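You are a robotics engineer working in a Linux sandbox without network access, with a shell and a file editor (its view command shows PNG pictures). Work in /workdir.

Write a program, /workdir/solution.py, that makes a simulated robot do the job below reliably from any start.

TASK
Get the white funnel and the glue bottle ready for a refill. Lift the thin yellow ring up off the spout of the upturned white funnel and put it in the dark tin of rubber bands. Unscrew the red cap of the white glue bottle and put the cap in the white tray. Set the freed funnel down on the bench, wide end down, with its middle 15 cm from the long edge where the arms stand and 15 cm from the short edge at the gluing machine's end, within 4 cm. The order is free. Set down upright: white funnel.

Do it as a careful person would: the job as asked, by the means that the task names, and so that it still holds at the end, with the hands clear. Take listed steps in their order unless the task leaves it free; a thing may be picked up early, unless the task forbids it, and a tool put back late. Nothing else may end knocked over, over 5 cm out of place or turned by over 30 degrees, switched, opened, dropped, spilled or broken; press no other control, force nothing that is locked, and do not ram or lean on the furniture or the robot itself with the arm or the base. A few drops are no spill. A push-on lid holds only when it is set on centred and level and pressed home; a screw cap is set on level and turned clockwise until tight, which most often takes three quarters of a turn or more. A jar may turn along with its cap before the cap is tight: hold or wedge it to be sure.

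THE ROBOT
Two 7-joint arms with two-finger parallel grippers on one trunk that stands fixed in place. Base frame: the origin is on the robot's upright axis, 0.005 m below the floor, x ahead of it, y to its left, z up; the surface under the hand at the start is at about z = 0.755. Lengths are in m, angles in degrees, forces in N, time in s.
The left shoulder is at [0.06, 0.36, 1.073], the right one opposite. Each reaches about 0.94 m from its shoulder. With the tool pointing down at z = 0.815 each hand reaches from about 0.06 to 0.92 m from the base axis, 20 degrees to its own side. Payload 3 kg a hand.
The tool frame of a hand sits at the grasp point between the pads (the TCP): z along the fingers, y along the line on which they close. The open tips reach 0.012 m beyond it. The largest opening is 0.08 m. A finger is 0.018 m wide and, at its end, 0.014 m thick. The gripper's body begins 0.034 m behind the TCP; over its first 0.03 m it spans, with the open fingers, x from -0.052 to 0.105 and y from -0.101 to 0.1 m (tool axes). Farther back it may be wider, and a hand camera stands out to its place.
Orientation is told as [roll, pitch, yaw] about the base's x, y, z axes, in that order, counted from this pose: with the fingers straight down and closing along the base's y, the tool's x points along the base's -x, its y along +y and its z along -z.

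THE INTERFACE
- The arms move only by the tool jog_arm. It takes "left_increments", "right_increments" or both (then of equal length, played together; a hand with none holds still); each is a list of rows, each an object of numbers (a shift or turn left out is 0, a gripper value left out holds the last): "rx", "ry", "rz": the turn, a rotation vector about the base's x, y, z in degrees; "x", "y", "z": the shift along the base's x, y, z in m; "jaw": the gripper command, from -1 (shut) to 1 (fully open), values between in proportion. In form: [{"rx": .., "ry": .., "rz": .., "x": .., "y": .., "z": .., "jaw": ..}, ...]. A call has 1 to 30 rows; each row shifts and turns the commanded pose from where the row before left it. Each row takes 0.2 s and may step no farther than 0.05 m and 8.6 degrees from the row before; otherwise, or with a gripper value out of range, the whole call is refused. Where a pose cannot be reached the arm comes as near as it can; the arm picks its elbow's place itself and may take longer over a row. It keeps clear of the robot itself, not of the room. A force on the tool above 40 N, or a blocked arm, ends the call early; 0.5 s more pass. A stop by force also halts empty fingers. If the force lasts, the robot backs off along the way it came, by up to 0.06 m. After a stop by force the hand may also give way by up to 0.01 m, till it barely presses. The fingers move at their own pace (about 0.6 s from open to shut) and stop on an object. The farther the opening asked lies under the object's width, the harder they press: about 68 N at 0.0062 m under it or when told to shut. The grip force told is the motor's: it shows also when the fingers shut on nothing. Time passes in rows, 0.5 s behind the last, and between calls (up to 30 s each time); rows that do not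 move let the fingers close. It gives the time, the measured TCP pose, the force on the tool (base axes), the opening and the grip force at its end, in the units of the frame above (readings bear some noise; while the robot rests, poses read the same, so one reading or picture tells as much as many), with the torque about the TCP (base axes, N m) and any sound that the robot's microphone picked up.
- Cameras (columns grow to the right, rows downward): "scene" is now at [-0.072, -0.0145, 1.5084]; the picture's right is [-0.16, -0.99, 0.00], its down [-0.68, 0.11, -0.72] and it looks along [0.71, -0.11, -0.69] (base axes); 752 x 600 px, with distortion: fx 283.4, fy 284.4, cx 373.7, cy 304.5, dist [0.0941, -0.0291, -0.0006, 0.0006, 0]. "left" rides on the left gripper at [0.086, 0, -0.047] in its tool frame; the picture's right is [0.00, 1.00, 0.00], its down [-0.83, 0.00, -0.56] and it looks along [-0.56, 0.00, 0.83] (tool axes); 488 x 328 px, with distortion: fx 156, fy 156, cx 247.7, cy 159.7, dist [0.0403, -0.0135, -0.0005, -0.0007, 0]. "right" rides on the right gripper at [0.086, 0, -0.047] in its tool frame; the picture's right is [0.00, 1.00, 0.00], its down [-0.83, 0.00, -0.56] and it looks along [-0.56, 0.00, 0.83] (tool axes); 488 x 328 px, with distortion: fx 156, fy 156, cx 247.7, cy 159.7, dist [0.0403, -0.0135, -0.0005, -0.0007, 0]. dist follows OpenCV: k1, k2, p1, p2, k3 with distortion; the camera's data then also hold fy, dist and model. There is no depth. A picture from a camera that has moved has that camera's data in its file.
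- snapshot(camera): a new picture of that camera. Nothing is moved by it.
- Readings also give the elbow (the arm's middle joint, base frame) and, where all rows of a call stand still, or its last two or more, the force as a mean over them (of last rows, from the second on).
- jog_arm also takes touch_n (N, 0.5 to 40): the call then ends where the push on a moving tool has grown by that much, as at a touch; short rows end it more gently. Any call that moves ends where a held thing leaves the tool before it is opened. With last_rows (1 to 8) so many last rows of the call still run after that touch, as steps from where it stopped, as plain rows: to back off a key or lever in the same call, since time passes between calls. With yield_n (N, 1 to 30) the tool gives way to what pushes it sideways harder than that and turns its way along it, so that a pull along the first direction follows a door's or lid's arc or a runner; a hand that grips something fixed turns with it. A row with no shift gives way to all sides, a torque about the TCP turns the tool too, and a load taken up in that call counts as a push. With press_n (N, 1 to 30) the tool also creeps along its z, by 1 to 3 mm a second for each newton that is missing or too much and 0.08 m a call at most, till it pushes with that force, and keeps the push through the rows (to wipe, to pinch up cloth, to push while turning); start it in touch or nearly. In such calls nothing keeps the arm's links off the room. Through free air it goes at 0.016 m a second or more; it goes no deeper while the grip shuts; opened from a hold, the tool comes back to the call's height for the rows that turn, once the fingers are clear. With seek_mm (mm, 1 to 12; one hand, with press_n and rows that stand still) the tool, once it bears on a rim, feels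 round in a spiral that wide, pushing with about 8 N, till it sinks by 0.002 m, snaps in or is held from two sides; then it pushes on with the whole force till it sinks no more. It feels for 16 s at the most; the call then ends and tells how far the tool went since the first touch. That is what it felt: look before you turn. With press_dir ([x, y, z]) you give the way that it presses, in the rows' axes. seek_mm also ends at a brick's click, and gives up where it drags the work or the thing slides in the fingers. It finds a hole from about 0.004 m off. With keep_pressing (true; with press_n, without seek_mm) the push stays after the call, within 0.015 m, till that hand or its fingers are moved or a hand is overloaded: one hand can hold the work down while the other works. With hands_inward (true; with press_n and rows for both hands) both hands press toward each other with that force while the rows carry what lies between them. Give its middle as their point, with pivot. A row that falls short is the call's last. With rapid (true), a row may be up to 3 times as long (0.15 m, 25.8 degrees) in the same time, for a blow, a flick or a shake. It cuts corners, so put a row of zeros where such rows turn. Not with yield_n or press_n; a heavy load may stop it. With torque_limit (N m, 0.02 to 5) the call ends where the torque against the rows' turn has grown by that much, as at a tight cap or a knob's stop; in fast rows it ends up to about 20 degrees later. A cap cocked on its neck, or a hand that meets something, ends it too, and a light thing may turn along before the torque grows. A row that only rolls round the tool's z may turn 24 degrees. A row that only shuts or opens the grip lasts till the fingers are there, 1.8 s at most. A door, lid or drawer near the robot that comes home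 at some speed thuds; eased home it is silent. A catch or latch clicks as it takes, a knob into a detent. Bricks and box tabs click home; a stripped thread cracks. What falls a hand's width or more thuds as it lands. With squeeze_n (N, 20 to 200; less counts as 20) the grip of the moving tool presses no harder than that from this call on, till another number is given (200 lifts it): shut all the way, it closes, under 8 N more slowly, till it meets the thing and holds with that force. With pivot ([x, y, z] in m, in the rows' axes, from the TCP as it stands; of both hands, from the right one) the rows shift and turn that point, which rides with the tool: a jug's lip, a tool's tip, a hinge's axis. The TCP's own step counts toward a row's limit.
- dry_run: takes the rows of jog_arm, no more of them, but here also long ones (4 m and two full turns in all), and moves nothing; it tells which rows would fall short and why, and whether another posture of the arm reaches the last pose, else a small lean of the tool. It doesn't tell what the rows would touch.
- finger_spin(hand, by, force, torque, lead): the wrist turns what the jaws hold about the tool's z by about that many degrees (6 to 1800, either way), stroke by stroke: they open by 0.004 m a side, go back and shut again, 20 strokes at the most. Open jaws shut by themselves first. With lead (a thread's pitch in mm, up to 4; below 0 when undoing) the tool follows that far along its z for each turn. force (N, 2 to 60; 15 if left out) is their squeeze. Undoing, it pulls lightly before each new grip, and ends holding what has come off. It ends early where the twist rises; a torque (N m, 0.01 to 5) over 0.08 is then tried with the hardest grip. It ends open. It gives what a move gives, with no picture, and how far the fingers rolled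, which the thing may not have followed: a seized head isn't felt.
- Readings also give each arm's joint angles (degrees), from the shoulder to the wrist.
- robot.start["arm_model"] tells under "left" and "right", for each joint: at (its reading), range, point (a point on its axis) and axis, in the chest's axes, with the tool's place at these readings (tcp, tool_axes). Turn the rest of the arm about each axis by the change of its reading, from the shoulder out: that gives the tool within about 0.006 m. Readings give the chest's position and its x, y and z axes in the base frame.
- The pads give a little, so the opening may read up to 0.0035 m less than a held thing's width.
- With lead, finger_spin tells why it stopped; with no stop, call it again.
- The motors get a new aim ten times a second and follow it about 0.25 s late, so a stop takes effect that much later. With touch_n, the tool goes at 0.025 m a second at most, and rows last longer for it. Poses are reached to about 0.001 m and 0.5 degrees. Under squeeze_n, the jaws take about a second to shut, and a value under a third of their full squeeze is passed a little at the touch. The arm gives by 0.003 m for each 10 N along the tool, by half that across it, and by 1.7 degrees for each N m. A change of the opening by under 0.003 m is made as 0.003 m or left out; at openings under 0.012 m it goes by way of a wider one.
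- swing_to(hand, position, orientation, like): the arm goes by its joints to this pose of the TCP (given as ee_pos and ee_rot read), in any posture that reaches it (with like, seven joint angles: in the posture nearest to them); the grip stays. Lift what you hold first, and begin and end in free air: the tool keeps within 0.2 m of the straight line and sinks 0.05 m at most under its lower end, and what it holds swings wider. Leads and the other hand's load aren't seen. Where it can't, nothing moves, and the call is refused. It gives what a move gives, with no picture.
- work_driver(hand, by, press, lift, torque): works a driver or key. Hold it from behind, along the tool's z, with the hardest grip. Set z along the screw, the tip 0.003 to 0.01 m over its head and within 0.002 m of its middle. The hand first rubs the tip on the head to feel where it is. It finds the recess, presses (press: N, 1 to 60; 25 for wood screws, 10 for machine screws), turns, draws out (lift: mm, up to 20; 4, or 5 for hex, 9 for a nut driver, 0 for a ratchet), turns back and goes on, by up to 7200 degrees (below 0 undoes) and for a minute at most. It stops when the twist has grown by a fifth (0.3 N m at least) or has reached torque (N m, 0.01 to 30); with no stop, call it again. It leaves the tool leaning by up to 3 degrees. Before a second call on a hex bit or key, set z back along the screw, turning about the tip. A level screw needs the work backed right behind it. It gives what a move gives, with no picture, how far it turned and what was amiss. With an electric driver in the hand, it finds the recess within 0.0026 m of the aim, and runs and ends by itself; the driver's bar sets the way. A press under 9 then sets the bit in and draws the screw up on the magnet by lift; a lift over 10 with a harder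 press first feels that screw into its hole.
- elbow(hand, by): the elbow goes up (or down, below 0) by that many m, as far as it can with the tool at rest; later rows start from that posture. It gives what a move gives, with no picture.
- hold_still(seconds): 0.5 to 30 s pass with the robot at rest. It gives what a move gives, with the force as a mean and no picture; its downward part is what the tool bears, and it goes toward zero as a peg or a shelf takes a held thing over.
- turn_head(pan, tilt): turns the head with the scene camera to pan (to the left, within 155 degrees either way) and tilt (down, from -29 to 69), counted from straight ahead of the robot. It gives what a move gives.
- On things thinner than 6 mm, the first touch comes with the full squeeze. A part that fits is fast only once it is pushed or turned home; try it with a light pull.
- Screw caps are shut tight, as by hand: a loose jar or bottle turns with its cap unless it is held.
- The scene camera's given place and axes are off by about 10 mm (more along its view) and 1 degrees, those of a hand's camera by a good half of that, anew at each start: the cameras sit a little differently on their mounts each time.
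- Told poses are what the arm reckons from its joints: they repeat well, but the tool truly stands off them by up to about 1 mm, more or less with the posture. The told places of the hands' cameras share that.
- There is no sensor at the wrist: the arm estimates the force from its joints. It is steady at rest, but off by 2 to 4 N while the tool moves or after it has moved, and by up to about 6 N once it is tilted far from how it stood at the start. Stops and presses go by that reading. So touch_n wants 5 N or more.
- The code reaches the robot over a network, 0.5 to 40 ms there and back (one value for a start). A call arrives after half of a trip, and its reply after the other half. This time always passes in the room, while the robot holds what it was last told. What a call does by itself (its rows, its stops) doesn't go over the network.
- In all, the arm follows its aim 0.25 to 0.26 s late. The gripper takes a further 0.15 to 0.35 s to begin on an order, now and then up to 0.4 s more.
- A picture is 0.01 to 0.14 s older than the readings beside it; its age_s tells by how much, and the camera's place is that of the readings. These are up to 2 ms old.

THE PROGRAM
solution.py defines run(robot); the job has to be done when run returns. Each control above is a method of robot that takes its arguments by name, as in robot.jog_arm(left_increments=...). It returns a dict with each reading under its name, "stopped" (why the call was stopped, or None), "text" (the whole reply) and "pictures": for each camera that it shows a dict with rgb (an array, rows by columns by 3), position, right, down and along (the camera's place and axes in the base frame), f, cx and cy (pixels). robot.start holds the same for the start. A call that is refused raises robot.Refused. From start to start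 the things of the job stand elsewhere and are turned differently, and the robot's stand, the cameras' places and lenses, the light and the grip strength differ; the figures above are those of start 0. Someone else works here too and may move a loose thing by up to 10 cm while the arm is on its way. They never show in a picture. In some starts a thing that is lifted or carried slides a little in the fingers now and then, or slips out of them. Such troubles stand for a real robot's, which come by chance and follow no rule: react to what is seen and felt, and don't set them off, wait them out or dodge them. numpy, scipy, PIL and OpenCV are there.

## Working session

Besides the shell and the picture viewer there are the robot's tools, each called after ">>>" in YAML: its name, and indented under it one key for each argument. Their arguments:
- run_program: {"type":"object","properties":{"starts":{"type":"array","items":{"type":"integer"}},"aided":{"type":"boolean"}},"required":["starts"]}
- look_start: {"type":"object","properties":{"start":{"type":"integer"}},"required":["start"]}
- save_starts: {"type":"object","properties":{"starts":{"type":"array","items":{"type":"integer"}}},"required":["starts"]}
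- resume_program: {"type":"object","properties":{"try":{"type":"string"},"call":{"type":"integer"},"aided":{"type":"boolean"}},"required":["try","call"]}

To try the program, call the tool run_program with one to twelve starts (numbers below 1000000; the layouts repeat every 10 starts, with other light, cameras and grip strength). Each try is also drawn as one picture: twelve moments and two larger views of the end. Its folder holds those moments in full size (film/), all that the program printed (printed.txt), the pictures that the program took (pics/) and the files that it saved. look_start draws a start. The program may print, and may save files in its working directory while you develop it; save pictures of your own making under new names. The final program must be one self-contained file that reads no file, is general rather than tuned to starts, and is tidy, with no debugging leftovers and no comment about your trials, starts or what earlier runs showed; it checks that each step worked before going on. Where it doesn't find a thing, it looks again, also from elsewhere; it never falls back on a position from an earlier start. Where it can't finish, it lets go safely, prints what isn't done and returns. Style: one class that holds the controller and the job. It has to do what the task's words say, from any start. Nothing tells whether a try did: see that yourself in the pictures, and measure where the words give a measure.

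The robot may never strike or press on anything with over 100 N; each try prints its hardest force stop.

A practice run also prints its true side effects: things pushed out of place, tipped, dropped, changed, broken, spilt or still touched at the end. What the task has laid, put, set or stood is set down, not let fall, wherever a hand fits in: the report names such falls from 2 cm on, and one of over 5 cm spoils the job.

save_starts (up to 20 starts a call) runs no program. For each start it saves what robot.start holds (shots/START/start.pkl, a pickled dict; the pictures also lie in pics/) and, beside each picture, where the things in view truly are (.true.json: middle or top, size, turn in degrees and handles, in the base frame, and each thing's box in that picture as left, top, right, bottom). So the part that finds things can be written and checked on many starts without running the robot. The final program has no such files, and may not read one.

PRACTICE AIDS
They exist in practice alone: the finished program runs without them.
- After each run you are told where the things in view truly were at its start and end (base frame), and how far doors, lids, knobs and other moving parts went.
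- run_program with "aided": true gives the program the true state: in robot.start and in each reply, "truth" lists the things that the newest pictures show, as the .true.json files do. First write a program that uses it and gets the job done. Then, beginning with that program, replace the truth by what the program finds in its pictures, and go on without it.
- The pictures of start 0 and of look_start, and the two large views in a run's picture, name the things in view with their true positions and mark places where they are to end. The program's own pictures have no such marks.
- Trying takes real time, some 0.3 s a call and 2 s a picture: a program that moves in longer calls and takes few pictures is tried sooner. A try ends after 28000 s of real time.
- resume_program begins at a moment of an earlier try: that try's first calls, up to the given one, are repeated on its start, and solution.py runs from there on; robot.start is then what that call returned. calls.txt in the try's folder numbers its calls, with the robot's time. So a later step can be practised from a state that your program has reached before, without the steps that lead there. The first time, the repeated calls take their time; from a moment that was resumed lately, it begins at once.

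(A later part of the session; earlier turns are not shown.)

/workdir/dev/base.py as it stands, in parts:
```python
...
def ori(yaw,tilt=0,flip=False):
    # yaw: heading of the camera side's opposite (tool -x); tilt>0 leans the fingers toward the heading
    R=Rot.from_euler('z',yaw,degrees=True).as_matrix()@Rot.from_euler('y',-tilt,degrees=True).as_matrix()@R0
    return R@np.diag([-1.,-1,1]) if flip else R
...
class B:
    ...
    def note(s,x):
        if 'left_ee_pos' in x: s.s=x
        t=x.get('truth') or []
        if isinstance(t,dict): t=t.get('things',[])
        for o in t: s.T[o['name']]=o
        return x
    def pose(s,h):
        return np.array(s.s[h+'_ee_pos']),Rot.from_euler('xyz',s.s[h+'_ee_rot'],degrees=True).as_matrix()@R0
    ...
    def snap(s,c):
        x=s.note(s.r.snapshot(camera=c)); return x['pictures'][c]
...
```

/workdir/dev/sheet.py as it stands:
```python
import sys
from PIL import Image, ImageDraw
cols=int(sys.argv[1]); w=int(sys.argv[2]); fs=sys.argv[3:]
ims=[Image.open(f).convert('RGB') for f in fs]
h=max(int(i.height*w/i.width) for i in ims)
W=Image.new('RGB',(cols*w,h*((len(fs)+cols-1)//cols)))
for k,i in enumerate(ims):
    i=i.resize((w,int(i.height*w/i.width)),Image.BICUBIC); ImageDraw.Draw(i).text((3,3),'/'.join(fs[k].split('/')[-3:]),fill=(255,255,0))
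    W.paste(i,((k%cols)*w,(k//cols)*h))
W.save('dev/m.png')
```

View /workdir/dev/m.png

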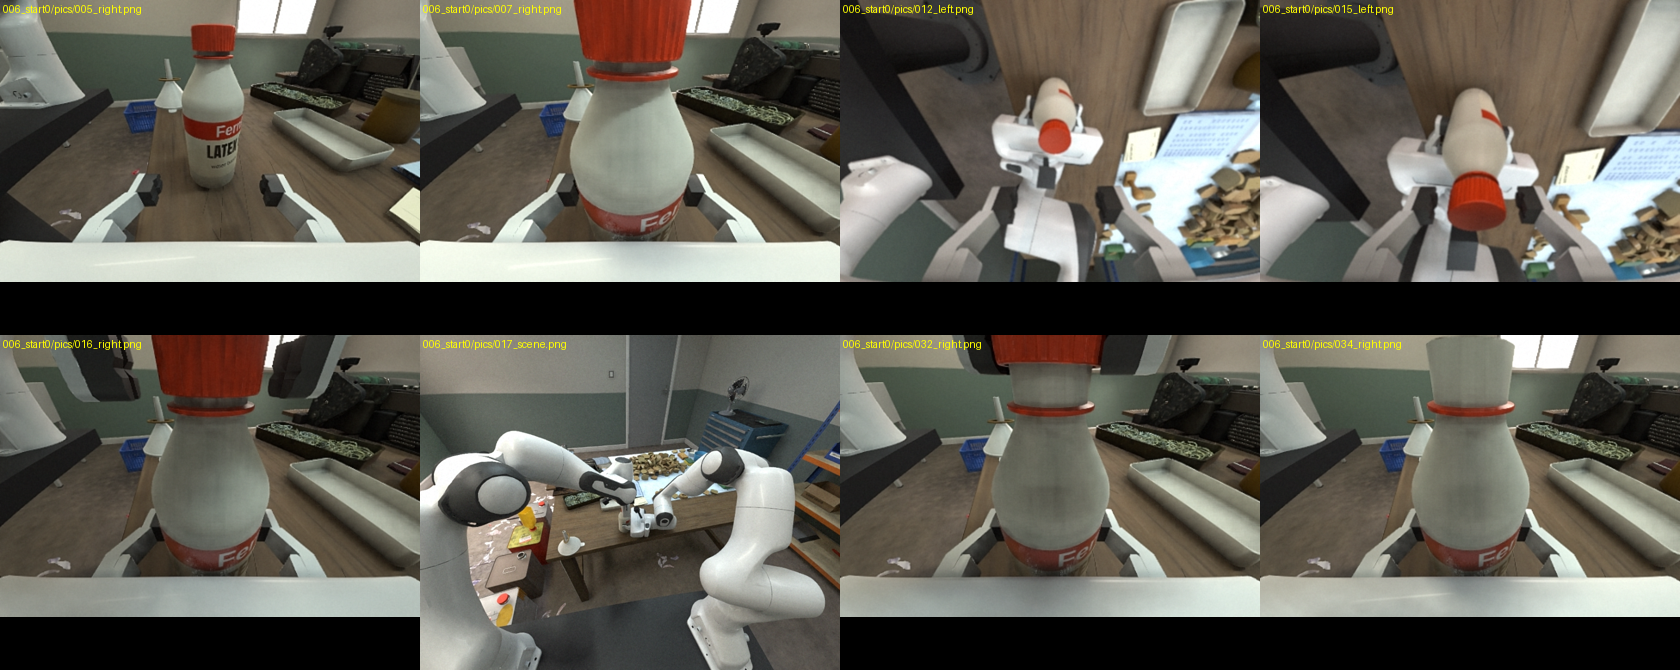

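```bash
cd /workdir; cat dev/base.py > solution.py; cat >> solution.py <<'E'
SURVEY=[(0.50,0.20,1.06,0,-25),(0.56,0.20,1.03,55,-5),(0.66,0.17,1.07,0,-45),(0.56,0.16,1.03,-55,-10),(0.60,0.20,1.03,0,5)]
def run(robot):
    b=B(robot); out=[]
    for x,y,z,yaw,tilt in SURVEY:
        D={}
        for h,s in(('left',1),('right',-1)):
            p0,Ra=b.pose(h)
            D[h]=np.r_[np.array([x,s*y-0.03,z])-p0,Rot.from_matrix(ori(s*yaw,tilt)@Ra.T).as_rotvec(degrees=True)]
        n=int(max(np.ceil(max(np.linalg.norm(d[:3])/0.04,np.linalg.norm(d[3:])/8)) for d in D.values()))
        r=b.note(robot.jog_arm(**{h+'_increments':[dict(zip(('x','y','z','rx','ry','rz'),map(float,d/n)))]*n+[{},{}] for h,d in D.items()}))
        for h in D:
            b.snap(h); out.append({k:v for k,v in r.items() if k not in('text','truth','pictures')})
    pickle.dump((b.T,out),open('truth.pkl','wb'))
E
```

```text
(no output)
```

>>> run_program:
  starts: [0,1,2,3,4,5,6,7,8,9,15,35]
  aided: true

```text
start 0: the program ran to its end; ended at 13 s after 15 calls; force stops 0; side effects: none; picture: runs/007_start0/film.png
truly, at the start (base frame, m): yellow pull ring middle [0.468, 0.224, 0.828], turned -90.0 degrees; rubber band tin middle [0.85, 0.166, 0.774], turned 110.0 degrees; glue bottle middle [0.543, -0.083, 0.839], turned 44.0 degrees; white work tray middle [0.767, -0.033, 0.77], turned 95.0 degrees; white funnel middle [0.468, 0.214, 0.817], turned -90.0 degrees; bench back strip top [0.602, -0.355, 0.755], turned 95.0 degrees; red bottle cap middle [0.543, -0.083, 0.918], turned 44.0 degrees; batch card middle [0.772, -0.219, 0.764], turned 104.0 degrees; glued block of batch cards middle [0.768, -0.224, 0.76], turned 97.0 degrees
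truly, at the end (base frame, m): yellow pull ring middle [0.468, 0.224, 0.828], turned -90.0 degrees; rubber band tin middle [0.85, 0.166, 0.774], turned 110.0 degrees; glue bottle middle [0.543, -0.083, 0.839], turned 44.0 degrees; white work tray middle [0.767, -0.033, 0.77], turned 95.0 degrees; white funnel middle [0.468, 0.214, 0.817], turned -90.0 degrees; bench back strip top [0.602, -0.355, 0.755], turned 95.0 degrees; red bottle cap middle [0.543, -0.083, 0.918], turned 44.0 degrees; batch card middle [0.772, -0.219, 0.764], turned 104.0 degrees; glued block of batch cards middle [0.768, -0.224, 0.76], turned 97.0 degrees; rubber stamp middle [0.777, -0.349, 0.795], turned 95.0 degrees; tangle of rubber bands middle [0.793, 0.235, 0.774], turned 110.0 degrees; tangle of rubber bands middle [0.822, 0.154, 0.774], turned 110.0 degrees; tangle of rubber bands middle [0.849, 0.256, 0.774], turned 110.0 degrees; tangle of rubber bands middle [0.851, 0.076, 0.774], turned 110.0 degrees; tangle of rubber bands middle [0.878, 0.176, 0.774], turned 110.0 degrees; tally sheet middle [0.905, -0.193, 0.769], its own corners [[0.997, -0.255, 0.768], [0.994, -0.127, 0.769], [0.814, -0.131, 0.769], [0.817, -0.259, 0.768]], 100% lying open

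start 1: the program ran to its end; ended at 13 s after 15 calls; force stops 0; side effects: none; picture: runs/007_start1/film.png
truly, at the start (base frame, m): yellow pull ring middle [0.561, -0.052, 0.82], turned -173.0 degrees; rubber band tin middle [0.822, -0.007, 0.766], turned 98.0 degrees; glue bottle middle [0.406, -0.22, 0.831], turned -68.0 degrees; white work tray middle [0.699, -0.184, 0.762], turned 83.0 degrees; white funnel middle [0.551, -0.054, 0.809], turned -173.0 degrees; bench back strip top [0.47, -0.464, 0.747], turned 83.0 degrees; red bottle cap middle [0.406, -0.22, 0.91], turned -68.0 degrees; tangle of rubber bands middle [0.78, 0.073, 0.766], turned 98.0 degrees; tangle of rubber bands middle [0.792, -0.012, 0.766], turned 98.0 degrees; tangle of rubber bands middle [0.84, 0.082, 0.766], turned 98.0 degrees; tangle of rubber bands middle [0.852, -0.002, 0.766], turned 98.0 degrees; tangle of rubber bands middle [0.804, -0.095, 0.766], turned 98.0 degrees; batch card middle [0.664, -0.366, 0.755], turned 92.0 degrees; glued block of batch cards middle [0.66, -0.37, 0.752], turned 85.0 degrees
truly, at the end (base frame, m): yellow pull ring middle [0.561, -0.052, 0.82], turned -173.0 degrees; rubber band tin middle [0.822, -0.007, 0.766], turned 98.0 degrees; glue bottle middle [0.406, -0.22, 0.831], turned -68.0 degrees; white work tray middle [0.699, -0.184, 0.762], turned 83.0 degrees; white funnel middle [0.551, -0.054, 0.809], turned -173.0 degrees; bench back strip top [0.47, -0.464, 0.747], turned 83.0 degrees; red bottle cap middle [0.406, -0.22, 0.91], turned -68.0 degrees; batch card middle [0.664, -0.366, 0.755], turned 92.0 degrees; glued block of batch cards middle [0.66, -0.37, 0.752], turned 85.0 degrees; glue pot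 lid middle [0.85, -0.225, 0.83], turned 83.0 degrees; tangle of rubber bands middle [0.78, 0.073, 0.766], turned 98.0 degrees; yellow glue pot middle [0.85, -0.225, 0.789], turned 83.0 degrees; tangle of rubber bands middle [0.804, -0.095, 0.766], turned 98.0 degrees; tally sheet middle [0.8, -0.369, 0.761], its own corners [[0.877, -0.449, 0.76], [0.901, -0.323, 0.761], [0.724, -0.289, 0.761], [0.7, -0.415, 0.76]], 100% lying open; tangle of rubber bands middle [0.84, 0.082, 0.766], turned 98.0 degrees; rubber stamp middle [0.642, -0.494, 0.787], turned 83.0 degrees

start 2: the program ran to its end; ended at 12 s after 15 calls; force stops 0; side effects: none; picture: runs/007_start2/film.png
truly, at the start (base frame, m): yellow pull ring middle [0.418, 0.15, 0.825], turned 126.0 degrees; rubber band tin middle [0.773, 0.201, 0.771], turned 110.0 degrees; glue bottle middle [0.605, -0.317, 0.836], turned 118.0 degrees; white work tray middle [0.532, -0.125, 0.767], turned 162.0 degrees; white funnel middle [0.412, 0.158, 0.814], turned 126.0 degrees; bench back strip top [0.522, -0.318, 0.752], turned 95.0 degrees; red bottle cap middle [0.605, -0.317, 0.915], turned 118.0 degrees; tangle of rubber bands middle [0.716, 0.271, 0.771], turned 110.0 degrees; batch card middle [0.693, -0.182, 0.761], turned 104.0 degrees; glued block of batch cards middle [0.689, -0.188, 0.757], turned 97.0 degrees; tangle of rubber bands middle [0.745, 0.19, 0.771], turned 110.0 degrees; tangle of rubber bands middle [0.773, 0.292, 0.771], turned 110.0 degrees; rubber stamp middle [0.697, -0.313, 0.792], turned 95.0 degrees; tangle of rubber bands middle [0.801, 0.212, 0.771], turned 110.0 degrees
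truly, at the end (base frame, m): yellow pull ring middle [0.418, 0.15, 0.825], turned 126.0 degrees; rubber band tin middle [0.773, 0.201, 0.771], turned 110.0 degrees; glue bottle middle [0.605, -0.317, 0.836], turned 118.0 degrees; white work tray middle [0.532, -0.125, 0.767], turned 162.0 degrees; white funnel middle [0.412, 0.158, 0.814], turned 126.0 degrees; bench back strip top [0.522, -0.318, 0.752], turned 95.0 degrees; red bottle cap middle [0.605, -0.317, 0.915], turned 118.0 degrees; rubber stamp middle [0.697, -0.313, 0.792], turned 95.0 degrees; batch card middle [0.693, -0.182, 0.761], turned 104.0 degrees; glued block of batch cards middle [0.689, -0.188, 0.757], turned 97.0 degrees; tangle of rubber bands middle [0.745, 0.19, 0.771], turned 110.0 degrees; tangle of rubber bands middle [0.716, 0.271, 0.771], turned 110.0 degrees; tangle of rubber bands middle [0.774, 0.111, 0.771], turned 110.0 degrees; tangle of rubber bands middle [0.801, 0.212, 0.771], turned 110.0 degrees; tangle of rubber bands middle [0.773, 0.292, 0.771], turned 110.0 degrees; tangle of rubber bands middle [0.83, 0.132, 0.771], turned 110.0 degrees

start 3: the program ran to its end; ended at 12 s after 15 calls; force stops 0; side effects: none; picture: runs/007_start3/film.png
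truly, at the start (base frame, m): yellow pull ring middle [0.523, 0.05, 0.826], turned 28.0 degrees; rubber band tin middle [0.792, 0.158, 0.772], turned 110.0 degrees; glue bottle middle [0.476, -0.104, 0.837], turned 87.0 degrees; white work tray middle [0.708, -0.04, 0.768], turned 95.0 degrees; white funnel middle [0.531, 0.055, 0.815], turned 28.0 degrees; bench back strip top [0.541, -0.361, 0.753], turned 95.0 degrees; red bottle cap middle [0.476, -0.104, 0.916], turned 87.0 degrees; batch card middle [0.711, -0.225, 0.762], turned 104.0 degrees; glued block of batch cards middle [0.708, -0.231, 0.758], turned 97.0 degrees; rubber stamp middle [0.716, -0.355, 0.793], turned 95.0 degrees; tangle of rubber bands middle [0.735, 0.228, 0.772], turned 110.0 degrees; glue pot lid middle [0.864, -0.05, 0.836], turned 95.0 degrees; tangle of rubber bands middle [0.792, 0.249, 0.772], turned 110.0 degrees; tally sheet middle [0.845, -0.201, 0.767], its own corners [[0.936, -0.263, 0.766], [0.934, -0.135, 0.767], [0.754, -0.138, 0.767], [0.756, -0.266, 0.766]], 100% lying open; tangle of rubber bands middle [0.764, 0.147, 0.772], turned 110.0 degrees; tally book middle [0.861, -0.201, 0.761], turned 91.0 degrees
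truly, at the end (base frame, m): yellow pull ring middle [0.523, 0.05, 0.826], turned 28.0 degrees; rubber band tin middle [0.792, 0.158, 0.772], turned 110.0 degrees; glue bottle middle [0.476, -0.104, 0.837], turned 87.0 degrees; white work tray middle [0.708, -0.04, 0.768], turned 95.0 degrees; white funnel middle [0.531, 0.055, 0.815], turned 28.0 degrees; bench back strip top [0.541, -0.361, 0.753], turned 95.0 degrees; red bottle cap middle [0.476, -0.104, 0.916], turned 87.0 degrees; batch card middle [0.711, -0.225, 0.762], turned 104.0 degrees; glued block of batch cards middle [0.708, -0.231, 0.758], turned 97.0 degrees; tangle of rubber bands middle [0.735, 0.228, 0.772], turned 110.0 degrees; rubber stamp middle [0.716, -0.355, 0.793], turned 95.0 degrees; tangle of rubber bands middle [0.764, 0.147, 0.772], turned 110.0 degrees; tangle of rubber bands middle [0.792, 0.249, 0.772], turned 110.0 degrees; tangle of rubber bands middle [0.793, 0.068, 0.772], turned 110.0 degrees; tangle of rubber bands middle [0.82, 0.169, 0.772], turned 110.0 degrees; tally sheet middle [0.845, -0.201, 0.767], its own corners [[0.936, -0.263, 0.766], [0.934, -0.135, 0.767], [0.754, -0.138, 0.767], [0.756, -0.266, 0.766]], 100% lying open

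start 4: the program ran to its end; ended at 13 s after 15 calls; force stops 0; side effects: none; picture: runs/007_start4/film.png
truly, at the start (base frame, m): yellow pull ring middle [0.47, 0.109, 0.817], turned -84.0 degrees; rubber band tin middle [0.83, 0.109, 0.763], turned 102.0 degrees; glue bottle middle [0.564, -0.208, 0.828], turned 173.0 degrees; white work tray middle [0.72, -0.076, 0.759], turned 87.0 degrees; white funnel middle [0.471, 0.099, 0.807], turned -84.0 degrees; bench back strip top [0.51, -0.372, 0.744], turned 87.0 degrees; red bottle cap middle [0.564, -0.208, 0.908], turned 173.0 degrees; tangle of rubber bands middle [0.783, 0.186, 0.764], turned 102.0 degrees; tangle of rubber bands middle [0.841, 0.198, 0.764], turned 102.0 degrees; tangle of rubber bands middle [0.801, 0.101, 0.764], turned 102.0 degrees; tangle of rubber bands middle [0.859, 0.115, 0.764], turned 102.0 degrees; batch card middle [0.698, -0.261, 0.753], turned 96.0 degrees; glued block of batch cards middle [0.694, -0.265, 0.749], turned 89.0 degrees; rubber stamp middle [0.685, -0.39, 0.785], turned 87.0 degrees; tangle of rubber bands middle [0.818, 0.019, 0.764], turned 102.0 degrees; tangle of rubber bands middle [0.877, 0.032, 0.764], turned 102.0 degrees
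truly, at the end (base frame, m): yellow pull ring middle [0.47, 0.109, 0.817], turned -84.0 degrees; rubber band tin middle [0.83, 0.109, 0.763], turned 102.0 degrees; glue bottle middle [0.564, -0.208, 0.828], turned 173.0 degrees; white work tray middle [0.72, -0.076, 0.759], turned 87.0 degrees; white funnel middle [0.471, 0.099, 0.807], turned -84.0 degrees; bench back strip top [0.51, -0.372, 0.744], turned 87.0 degrees; red bottle cap middle [0.564, -0.208, 0.908], turned 173.0 degrees; batch card middle [0.698, -0.261, 0.753], turned 96.0 degrees; glued block of batch cards middle [0.694, -0.265, 0.749], turned 89.0 degrees; rubber stamp middle [0.685, -0.39, 0.785], turned 87.0 degrees; tangle of rubber bands middle [0.783, 0.186, 0.764], turned 102.0 degrees; tangle of rubber bands middle [0.801, 0.101, 0.764], turned 102.0 degrees; tally sheet middle [0.834, -0.254, 0.758], its own corners [[0.915, -0.328, 0.758], [0.93, -0.201, 0.758], [0.752, -0.18, 0.759], [0.737, -0.307, 0.757]], 100% lying open; glue pot lid middle [0.873, -0.107, 0.828], turned 87.0 degrees; tangle of rubber bands middle [0.841, 0.198, 0.764], turned 102.0 degrees; tally book middle [0.849, -0.257, 0.752], turned 83.0 degrees

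start 5: the program ran to its end; ended at 12 s after 15 calls; force stops 0; side effects: none; picture: runs/007_start5/film.png
truly, at the start (base frame, m): yellow pull ring middle [0.607, 0.034, 0.822], turned 148.0 degrees; rubber band tin middle [0.626, 0.33, 0.768], turned 153.0 degrees; glue bottle middle [0.72, -0.284, 0.833], turned -123.0 degrees; white work tray middle [0.7, 0.127, 0.764], turned 138.0 degrees; white funnel middle [0.598, 0.04, 0.811], turned 148.0 degrees; bench back strip top [0.795, -0.222, 0.749], turned 138.0 degrees; red bottle cap middle [0.72, -0.284, 0.912], turned -123.0 degrees; tangle of rubber bands middle [0.537, 0.342, 0.768], turned 153.0 degrees; tangle of rubber bands middle [0.614, 0.302, 0.768], turned 153.0 degrees; tangle of rubber bands middle [0.564, 0.395, 0.768], turned 153.0 degrees; tangle of rubber bands middle [0.688, 0.264, 0.768], turned 153.0 degrees; tangle of rubber bands middle [0.64, 0.356, 0.768], turned 153.0 degrees; tangle of rubber bands middle [0.715, 0.317, 0.768], turned 153.0 degrees; glue pot lid middle [0.821, 0.226, 0.833], turned 138.0 degrees; leather strip middle [0.7, 0.4, 0.75], turned 158.0 degrees
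truly, at the end (base frame, m): yellow pull ring middle [0.607, 0.034, 0.822], turned 148.0 degrees; rubber band tin middle [0.626, 0.33, 0.768], turned 153.0 degrees; glue bottle middle [0.72, -0.284, 0.833], turned -123.0 degrees; white work tray middle [0.7, 0.127, 0.764], turned 138.0 degrees; white funnel middle [0.598, 0.04, 0.811], turned 148.0 degrees; bench back strip top [0.795, -0.222, 0.749], turned 138.0 degrees; red bottle cap middle [0.72, -0.284, 0.912], turned -123.0 degrees; tangle of rubber bands middle [0.688, 0.264, 0.768], turned 153.0 degrees; tangle of rubber bands middle [0.614, 0.302, 0.768], turned 153.0 degrees; glue pot lid middle [0.821, 0.226, 0.833], turned 138.0 degrees; tangle of rubber bands middle [0.537, 0.342, 0.768], turned 153.0 degrees; tangle of rubber bands middle [0.715, 0.317, 0.768], turned 153.0 degrees; tangle of rubber bands middle [0.64, 0.356, 0.768], turned 153.0 degrees; yellow glue pot middle [0.821, 0.226, 0.791], turned 138.0 degrees; tangle of rubber bands middle [0.564, 0.395, 0.768], turned 153.0 degrees; leather strip middle [0.7, 0.4, 0.75], turned 158.0 degrees

start 6: the program ran to its end; ended at 12 s after 15 calls; force stops 0; side effects: none; picture: runs/007_start6/film.png
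truly, at the start (base frame, m): yellow pull ring middle [0.458, 0.202, 0.827], turned 89.0 degrees; rubber band tin middle [0.811, 0.097, 0.772], turned 103.0 degrees; glue bottle middle [0.533, -0.039, 0.837], turned -7.0 degrees; white work tray middle [0.703, -0.089, 0.768], turned 88.0 degrees; white funnel middle [0.458, 0.212, 0.816], turned 89.0 degrees; bench back strip top [0.498, -0.388, 0.753], turned 88.0 degrees; red bottle cap middle [0.533, -0.039, 0.917], turned -7.0 degrees; batch card middle [0.684, -0.274, 0.762], turned 97.0 degrees; glue pot lid middle [0.857, -0.118, 0.837], turned 88.0 degrees; tangle of rubber bands middle [0.762, 0.174, 0.773], turned 103.0 degrees; glued block of batch cards middle [0.68, -0.279, 0.758], turned 90.0 degrees; tangle of rubber bands middle [0.821, 0.187, 0.773], turned 103.0 degrees; rubber stamp middle [0.673, -0.404, 0.794], turned 88.0 degrees; tally sheet middle [0.82, -0.266, 0.767], its own corners [[0.902, -0.339, 0.767], [0.916, -0.211, 0.768], [0.737, -0.193, 0.768], [0.723, -0.32, 0.767]], 100% lying open; yellow glue pot middle [0.857, -0.118, 0.796], turned 88.0 degrees; tangle of rubber bands middle [0.782, 0.089, 0.773], turned 103.0 degrees
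truly, at the end (base frame, m): yellow pull ring middle [0.458, 0.202, 0.827], turned 89.0 degrees; rubber band tin middle [0.811, 0.097, 0.772], turned 103.0 degrees; glue bottle middle [0.533, -0.039, 0.837], turned -7.0 degrees; white work tray middle [0.703, -0.089, 0.768], turned 88.0 degrees; white funnel middle [0.458, 0.212, 0.816], turned 89.0 degrees; bench back strip top [0.498, -0.388, 0.753], turned 88.0 degrees; red bottle cap middle [0.533, -0.039, 0.917], turned -7.0 degrees; batch card middle [0.684, -0.274, 0.762], turned 97.0 degrees; glued block of batch cards middle [0.68, -0.279, 0.758], turned 90.0 degrees; tangle of rubber bands middle [0.762, 0.174, 0.773], turned 103.0 degrees; rubber stamp middle [0.673, -0.404, 0.794], turned 88.0 degrees; tangle of rubber bands middle [0.782, 0.089, 0.773], turned 103.0 degrees; glue pot lid middle [0.857, -0.118, 0.837], turned 88.0 degrees; tangle of rubber bands middle [0.821, 0.187, 0.773], turned 103.0 degrees; tally sheet middle [0.82, -0.266, 0.767], its own corners [[0.902, -0.339, 0.767], [0.916, -0.211, 0.768], [0.737, -0.193, 0.768], [0.723, -0.32, 0.767]], 100% lying open; tally book middle [0.835, -0.268, 0.761], turned 84.0 degrees

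start 7: the program ran to its end; ended at 13 s after 15 calls; force stops 0; side effects: none; picture: runs/007_start7/film.png
truly, at the start (base frame, m): yellow pull ring middle [0.397, -0.031, 0.833], turned 4.0 degrees; rubber band tin middle [0.753, 0.192, 0.778], turned 111.0 degrees; glue bottle middle [0.427, -0.307, 0.843], turned 127.0 degrees; white work tray middle [0.673, -0.008, 0.774], turned 96.0 degrees; white funnel middle [0.407, -0.03, 0.822], turned 4.0 degrees; bench back strip top [0.512, -0.332, 0.759], turned 96.0 degrees; red bottle cap middle [0.427, -0.307, 0.923], turned 127.0 degrees; rubber stamp middle [0.687, -0.323, 0.8], turned 96.0 degrees; tangle of rubber bands middle [0.726, 0.18, 0.779], turned 111.0 degrees; tangle of rubber bands middle [0.695, 0.261, 0.779], turned 111.0 degrees; tangle of rubber bands middle [0.756, 0.102, 0.779], turned 111.0 degrees; tangle of rubber bands middle [0.781, 0.203, 0.779], turned 111.0 degrees; batch card middle [0.68, -0.193, 0.768], turned 105.0 degrees; glued block of batch cards middle [0.677, -0.199, 0.764], turned 98.0 degrees; tangle of rubber bands middle [0.751, 0.282, 0.779], turned 111.0 degrees; glue pot lid middle [0.83, -0.015, 0.843], turned 96.0 degrees
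truly, at the end (base frame, m): yellow pull ring middle [0.397, -0.031, 0.833], turned 4.0 degrees; rubber band tin middle [0.753, 0.192, 0.778], turned 111.0 degrees; glue bottle middle [0.427, -0.307, 0.843], turned 127.0 degrees; white work tray middle [0.673, -0.008, 0.774], turned 96.0 degrees; white funnel middle [0.407, -0.03, 0.822], turned 4.0 degrees; bench back strip top [0.512, -0.332, 0.759], turned 96.0 degrees; red bottle cap middle [0.427, -0.307, 0.923], turned 127.0 degrees; rubber stamp middle [0.687, -0.323, 0.8], turned 96.0 degrees; batch card middle [0.68, -0.193, 0.768], turned 105.0 degrees; glued block of batch cards middle [0.677, -0.199, 0.764], turned 98.0 degrees; tangle of rubber bands middle [0.726, 0.18, 0.779], turned 111.0 degrees; tangle of rubber bands middle [0.695, 0.261, 0.779], turned 111.0 degrees; tangle of rubber bands middle [0.756, 0.102, 0.779], turned 111.0 degrees; tangle of rubber bands middle [0.781, 0.203, 0.779], turned 111.0 degrees; tangle of rubber bands middle [0.751, 0.282, 0.779], turned 111.0 degrees; tangle of rubber bands middle [0.812, 0.123, 0.779], turned 111.0 degrees

start 8: the program ran to its end; ended at 13 s after 15 calls; force stops 0; side effects: none; picture: runs/007_start8/film.png
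truly, at the start (base frame, m): yellow pull ring middle [0.498, -0.126, 0.821], turned -155.0 degrees; rubber band tin middle [0.812, 0.016, 0.767], turned 99.0 degrees; glue bottle middle [0.457, -0.315, 0.832], turned 125.0 degrees; white work tray middle [0.691, -0.163, 0.763], turned 84.0 degrees; white funnel middle [0.489, -0.13, 0.81], turned -155.0 degrees; bench back strip top [0.464, -0.445, 0.748], turned 84.0 degrees; red bottle cap middle [0.457, -0.315, 0.911], turned 125.0 degrees; rubber stamp middle [0.637, -0.474, 0.788], turned 84.0 degrees; batch card middle [0.658, -0.345, 0.757], turned 93.0 degrees; glued block of batch cards middle [0.653, -0.35, 0.753], turned 86.0 degrees; large shoe heel middle [0.693, -0.558, 0.76], turned -6.0 degrees; tally sheet middle [0.794, -0.347, 0.762], its own corners [[0.871, -0.426, 0.761], [0.893, -0.3, 0.762], [0.716, -0.268, 0.762], [0.694, -0.394, 0.761]], 100% lying open; small shoe heel middle [0.619, -0.619, 0.757], turned -71.0 degrees; tangle of rubber bands middle [0.77, 0.095, 0.767], turned 99.0 degrees; tally book middle [0.809, -0.35, 0.756], turned 80.0 degrees; tangle of rubber bands middle [0.782, 0.01, 0.767], turned 99.0 degrees
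truly, at the end (base frame, m): yellow pull ring middle [0.498, -0.126, 0.821], turned -155.0 degrees; rubber band tin middle [0.812, 0.016, 0.767], turned 99.0 degrees; glue bottle middle [0.457, -0.315, 0.832], turned 125.0 degrees; white work tray middle [0.691, -0.163, 0.763], turned 84.0 degrees; white funnel middle [0.489, -0.13, 0.81], turned -155.0 degrees; bench back strip top [0.464, -0.445, 0.748], turned 84.0 degrees; red bottle cap middle [0.457, -0.315, 0.911], turned 125.0 degrees; batch card middle [0.658, -0.345, 0.757], turned 93.0 degrees; glued block of batch cards middle [0.653, -0.35, 0.753], turned 86.0 degrees; glue pot lid middle [0.842, -0.203, 0.831], turned 84.0 degrees; tangle of rubber bands middle [0.77, 0.095, 0.767], turned 99.0 degrees; yellow glue pot middle [0.842, -0.203, 0.79], turned 84.0 degrees; tally sheet middle [0.794, -0.347, 0.762], its own corners [[0.871, -0.426, 0.761], [0.893, -0.3, 0.762], [0.716, -0.268, 0.762], [0.694, -0.394, 0.761]], 100% lying open; rubber stamp middle [0.637, -0.474, 0.788], turned 84.0 degrees; tangle of rubber bands middle [0.829, 0.104, 0.767], turned 99.0 degrees; tangle of rubber bands middle [0.782, 0.01, 0.767], turned 99.0 degrees

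start 9: the program ran to its end; ended at 13 s after 15 calls; force stops 0; side effects: none; picture: runs/007_start9/film.png
truly, at the start (base frame, m): yellow pull ring middle [0.471, 0.021, 0.816], turned -17.0 degrees; rubber band tin middle [0.835, 0.152, 0.761], turned 111.0 degrees; glue bottle middle [0.622, -0.362, 0.826], turned 177.0 degrees; white work tray middle [0.754, -0.048, 0.757], turned 96.0 degrees; white funnel middle [0.481, 0.018, 0.805], turned -17.0 degrees; bench back strip top [0.592, -0.372, 0.742], turned 96.0 degrees; red bottle cap middle [0.622, -0.362, 0.906], turned 177.0 degrees; rubber stamp middle [0.768, -0.363, 0.783], turned 96.0 degrees; batch card middle [0.761, -0.233, 0.751], turned 105.0 degrees; glued block of batch cards middle [0.757, -0.239, 0.747], turned 98.0 degrees; tangle of rubber bands middle [0.776, 0.221, 0.762], turned 111.0 degrees; tangle of rubber bands middle [0.807, 0.14, 0.762], turned 111.0 degrees; tangle of rubber bands middle [0.832, 0.242, 0.762], turned 111.0 degrees; small shoe heel middle [0.781, -0.509, 0.752], turned -59.0 degrees; large shoe heel middle [0.84, -0.434, 0.755], turned 7.0 degrees; large shoe heel middle [0.773, -0.565, 0.75], turned 99.0 degrees
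truly, at the end (base frame, m): yellow pull ring middle [0.471, 0.021, 0.816], turned -17.0 degrees; rubber band tin middle [0.835, 0.152, 0.761], turned 111.0 degrees; glue bottle middle [0.622, -0.362, 0.826], turned 177.0 degrees; white work tray middle [0.754, -0.048, 0.757], turned 96.0 degrees; white funnel middle [0.481, 0.018, 0.805], turned -17.0 degrees; bench back strip top [0.592, -0.372, 0.742], turned 96.0 degrees; red bottle cap middle [0.622, -0.362, 0.906], turned 177.0 degrees; batch card middle [0.761, -0.233, 0.751], turned 105.0 degrees; glued block of batch cards middle [0.757, -0.239, 0.747], turned 98.0 degrees; tangle of rubber bands middle [0.776, 0.221, 0.762], turned 111.0 degrees; rubber stamp middle [0.768, -0.363, 0.783], turned 96.0 degrees; tangle of rubber bands middle [0.807, 0.14, 0.762], turned 111.0 degrees; tangle of rubber bands middle [0.832, 0.242, 0.762], turned 111.0 degrees; tangle of rubber bands middle [0.837, 0.062, 0.762], turned 111.0 degrees; tangle of rubber bands middle [0.863, 0.163, 0.762], turned 111.0 degrees; tally sheet middle [0.894, -0.206, 0.756], its own corners [[0.986, -0.267, 0.756], [0.981, -0.139, 0.757], [0.802, -0.146, 0.757], [0.806, -0.274, 0.756]], 100% lying open

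start 15: the program ran to its end; ended at 12 s after 15 calls; force stops 0; side effects: none; picture: runs/007_start15/film.png
truly, at the start (base frame, m): yellow pull ring middle [0.585, -0.047, 0.826], turned 103.0 degrees; rubber band tin middle [0.808, 0.147, 0.772], turned 108.0 degrees; glue bottle middle [0.441, -0.353, 0.837], turned -168.0 degrees; white work tray middle [0.717, -0.048, 0.768], turned 93.0 degrees; white funnel middle [0.583, -0.038, 0.815], turned 103.0 degrees; bench back strip top [0.537, -0.362, 0.753], turned 93.0 degrees; red bottle cap middle [0.441, -0.353, 0.916], turned -168.0 degrees; tangle of rubber bands middle [0.753, 0.219, 0.772], turned 108.0 degrees; tangle of rubber bands middle [0.78, 0.137, 0.772], turned 108.0 degrees; tangle of rubber bands middle [0.811, 0.237, 0.772], turned 108.0 degrees; tangle of rubber bands middle [0.836, 0.157, 0.772], turned 108.0 degrees; tangle of rubber bands middle [0.805, 0.057, 0.772], turned 108.0 degrees; tangle of rubber bands middle [0.862, 0.076, 0.772], turned 108.0 degrees; glue pot lid middle [0.872, -0.063, 0.836], turned 93.0 degrees; rubber stamp middle [0.712, -0.363, 0.793], turned 93.0 degrees; leather strip middle [0.919, 0.162, 0.754], turned 119.0 degrees
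truly, at the end (base frame, m): yellow pull ring middle [0.585, -0.047, 0.826], turned 103.0 degrees; rubber band tin middle [0.808, 0.147, 0.772], turned 108.0 degrees; glue bottle middle [0.441, -0.353, 0.837], turned -168.0 degrees; white work tray middle [0.717, -0.048, 0.768], turned 93.0 degrees; white funnel middle [0.583, -0.038, 0.815], turned 103.0 degrees; bench back strip top [0.537, -0.362, 0.753], turned 93.0 degrees; red bottle cap middle [0.441, -0.353, 0.916], turned -168.0 degrees; batch card middle [0.713, -0.233, 0.762], turned 102.0 degrees; glued block of batch cards middle [0.709, -0.238, 0.758], turned 95.0 degrees; rubber stamp middle [0.712, -0.363, 0.793], turned 93.0 degrees; tangle of rubber bands middle [0.753, 0.219, 0.772], turned 108.0 degrees; tangle of rubber bands middle [0.78, 0.137, 0.772], turned 108.0 degrees; tangle of rubber bands middle [0.811, 0.237, 0.772], turned 108.0 degrees; tangle of rubber bands middle [0.805, 0.057, 0.772], turned 108.0 degrees; tangle of rubber bands middle [0.836, 0.157, 0.772], turned 108.0 degrees; tally sheet middle [0.847, -0.214, 0.767], its own corners [[0.936, -0.279, 0.766], [0.938, -0.151, 0.767], [0.758, -0.148, 0.767], [0.756, -0.276, 0.766]], 100% lying open

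start 35: the program ran to its end; ended at 12 s after 15 calls; force stops 0; side effects: none; picture: runs/007_start35/film.png
truly, at the start (base frame, m): yellow pull ring middle [0.607, 0.035, 0.82], turned 148.0 degrees; rubber band tin middle [0.626, 0.33, 0.765], turned 153.0 degrees; glue bottle middle [0.72, -0.284, 0.83], turned -123.0 degrees; white work tray middle [0.7, 0.127, 0.761], turned 138.0 degrees; white funnel middle [0.598, 0.04, 0.809], turned 148.0 degrees; bench back strip top [0.795, -0.222, 0.746], turned 138.0 degrees; glue pot lid middle [0.821, 0.226, 0.83], turned 138.0 degrees; red bottle cap middle [0.72, -0.284, 0.91], turned -123.0 degrees; tangle of rubber bands middle [0.688, 0.264, 0.766], turned 153.0 degrees; tangle of rubber bands middle [0.613, 0.302, 0.766], turned 153.0 degrees; tangle of rubber bands middle [0.715, 0.317, 0.766], turned 153.0 degrees; tangle of rubber bands middle [0.64, 0.356, 0.766], turned 153.0 degrees; tangle of rubber bands middle [0.537, 0.342, 0.766], turned 153.0 degrees; yellow glue pot middle [0.821, 0.226, 0.789], turned 138.0 degrees; tangle of rubber bands middle [0.564, 0.395, 0.766], turned 153.0 degrees; leather strip middle [0.7, 0.4, 0.748], turned 158.0 degrees
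truly, at the end (base frame, m): yellow pull ring middle [0.607, 0.035, 0.82], turned 148.0 degrees; rubber band tin middle [0.626, 0.33, 0.765], turned 153.0 degrees; glue bottle middle [0.72, -0.284, 0.83], turned -123.0 degrees; white work tray middle [0.7, 0.127, 0.761], turned 138.0 degrees; white funnel middle [0.598, 0.04, 0.809], turned 148.0 degrees; bench back strip top [0.795, -0.222, 0.746], turned 138.0 degrees; red bottle cap middle [0.72, -0.284, 0.91], turned -123.0 degrees; tangle of rubber bands middle [0.688, 0.264, 0.766], turned 153.0 degrees; tangle of rubber bands middle [0.613, 0.302, 0.766], turned 153.0 degrees; glue pot lid middle [0.821, 0.226, 0.83], turned 138.0 degrees; tangle of rubber bands middle [0.537, 0.342, 0.766], turned 153.0 degrees; tangle of rubber bands middle [0.715, 0.317, 0.766], turned 153.0 degrees; tangle of rubber bands middle [0.64, 0.356, 0.766], turned 153.0 degrees; yellow glue pot middle [0.821, 0.226, 0.789], turned 138.0 degrees; tangle of rubber bands middle [0.564, 0.395, 0.766], turned 153.0 degrees; leather strip middle [0.7, 0.4, 0.748], turned 158.0 degrees
```

```bash
cd /workdir
python3 dev/sheet.py 5 330 $(ls runs/007_start5/pics/*left.png | grep -v 000_) $(ls runs/007_start5/pics/*right.png | grep -v 000_) $(for s in 0 1 2 3 4 6 7 8 9 15; do ls runs/007_start$s/pics/*left.png | sed -n 2p; done)
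```

```text
(no output)
```

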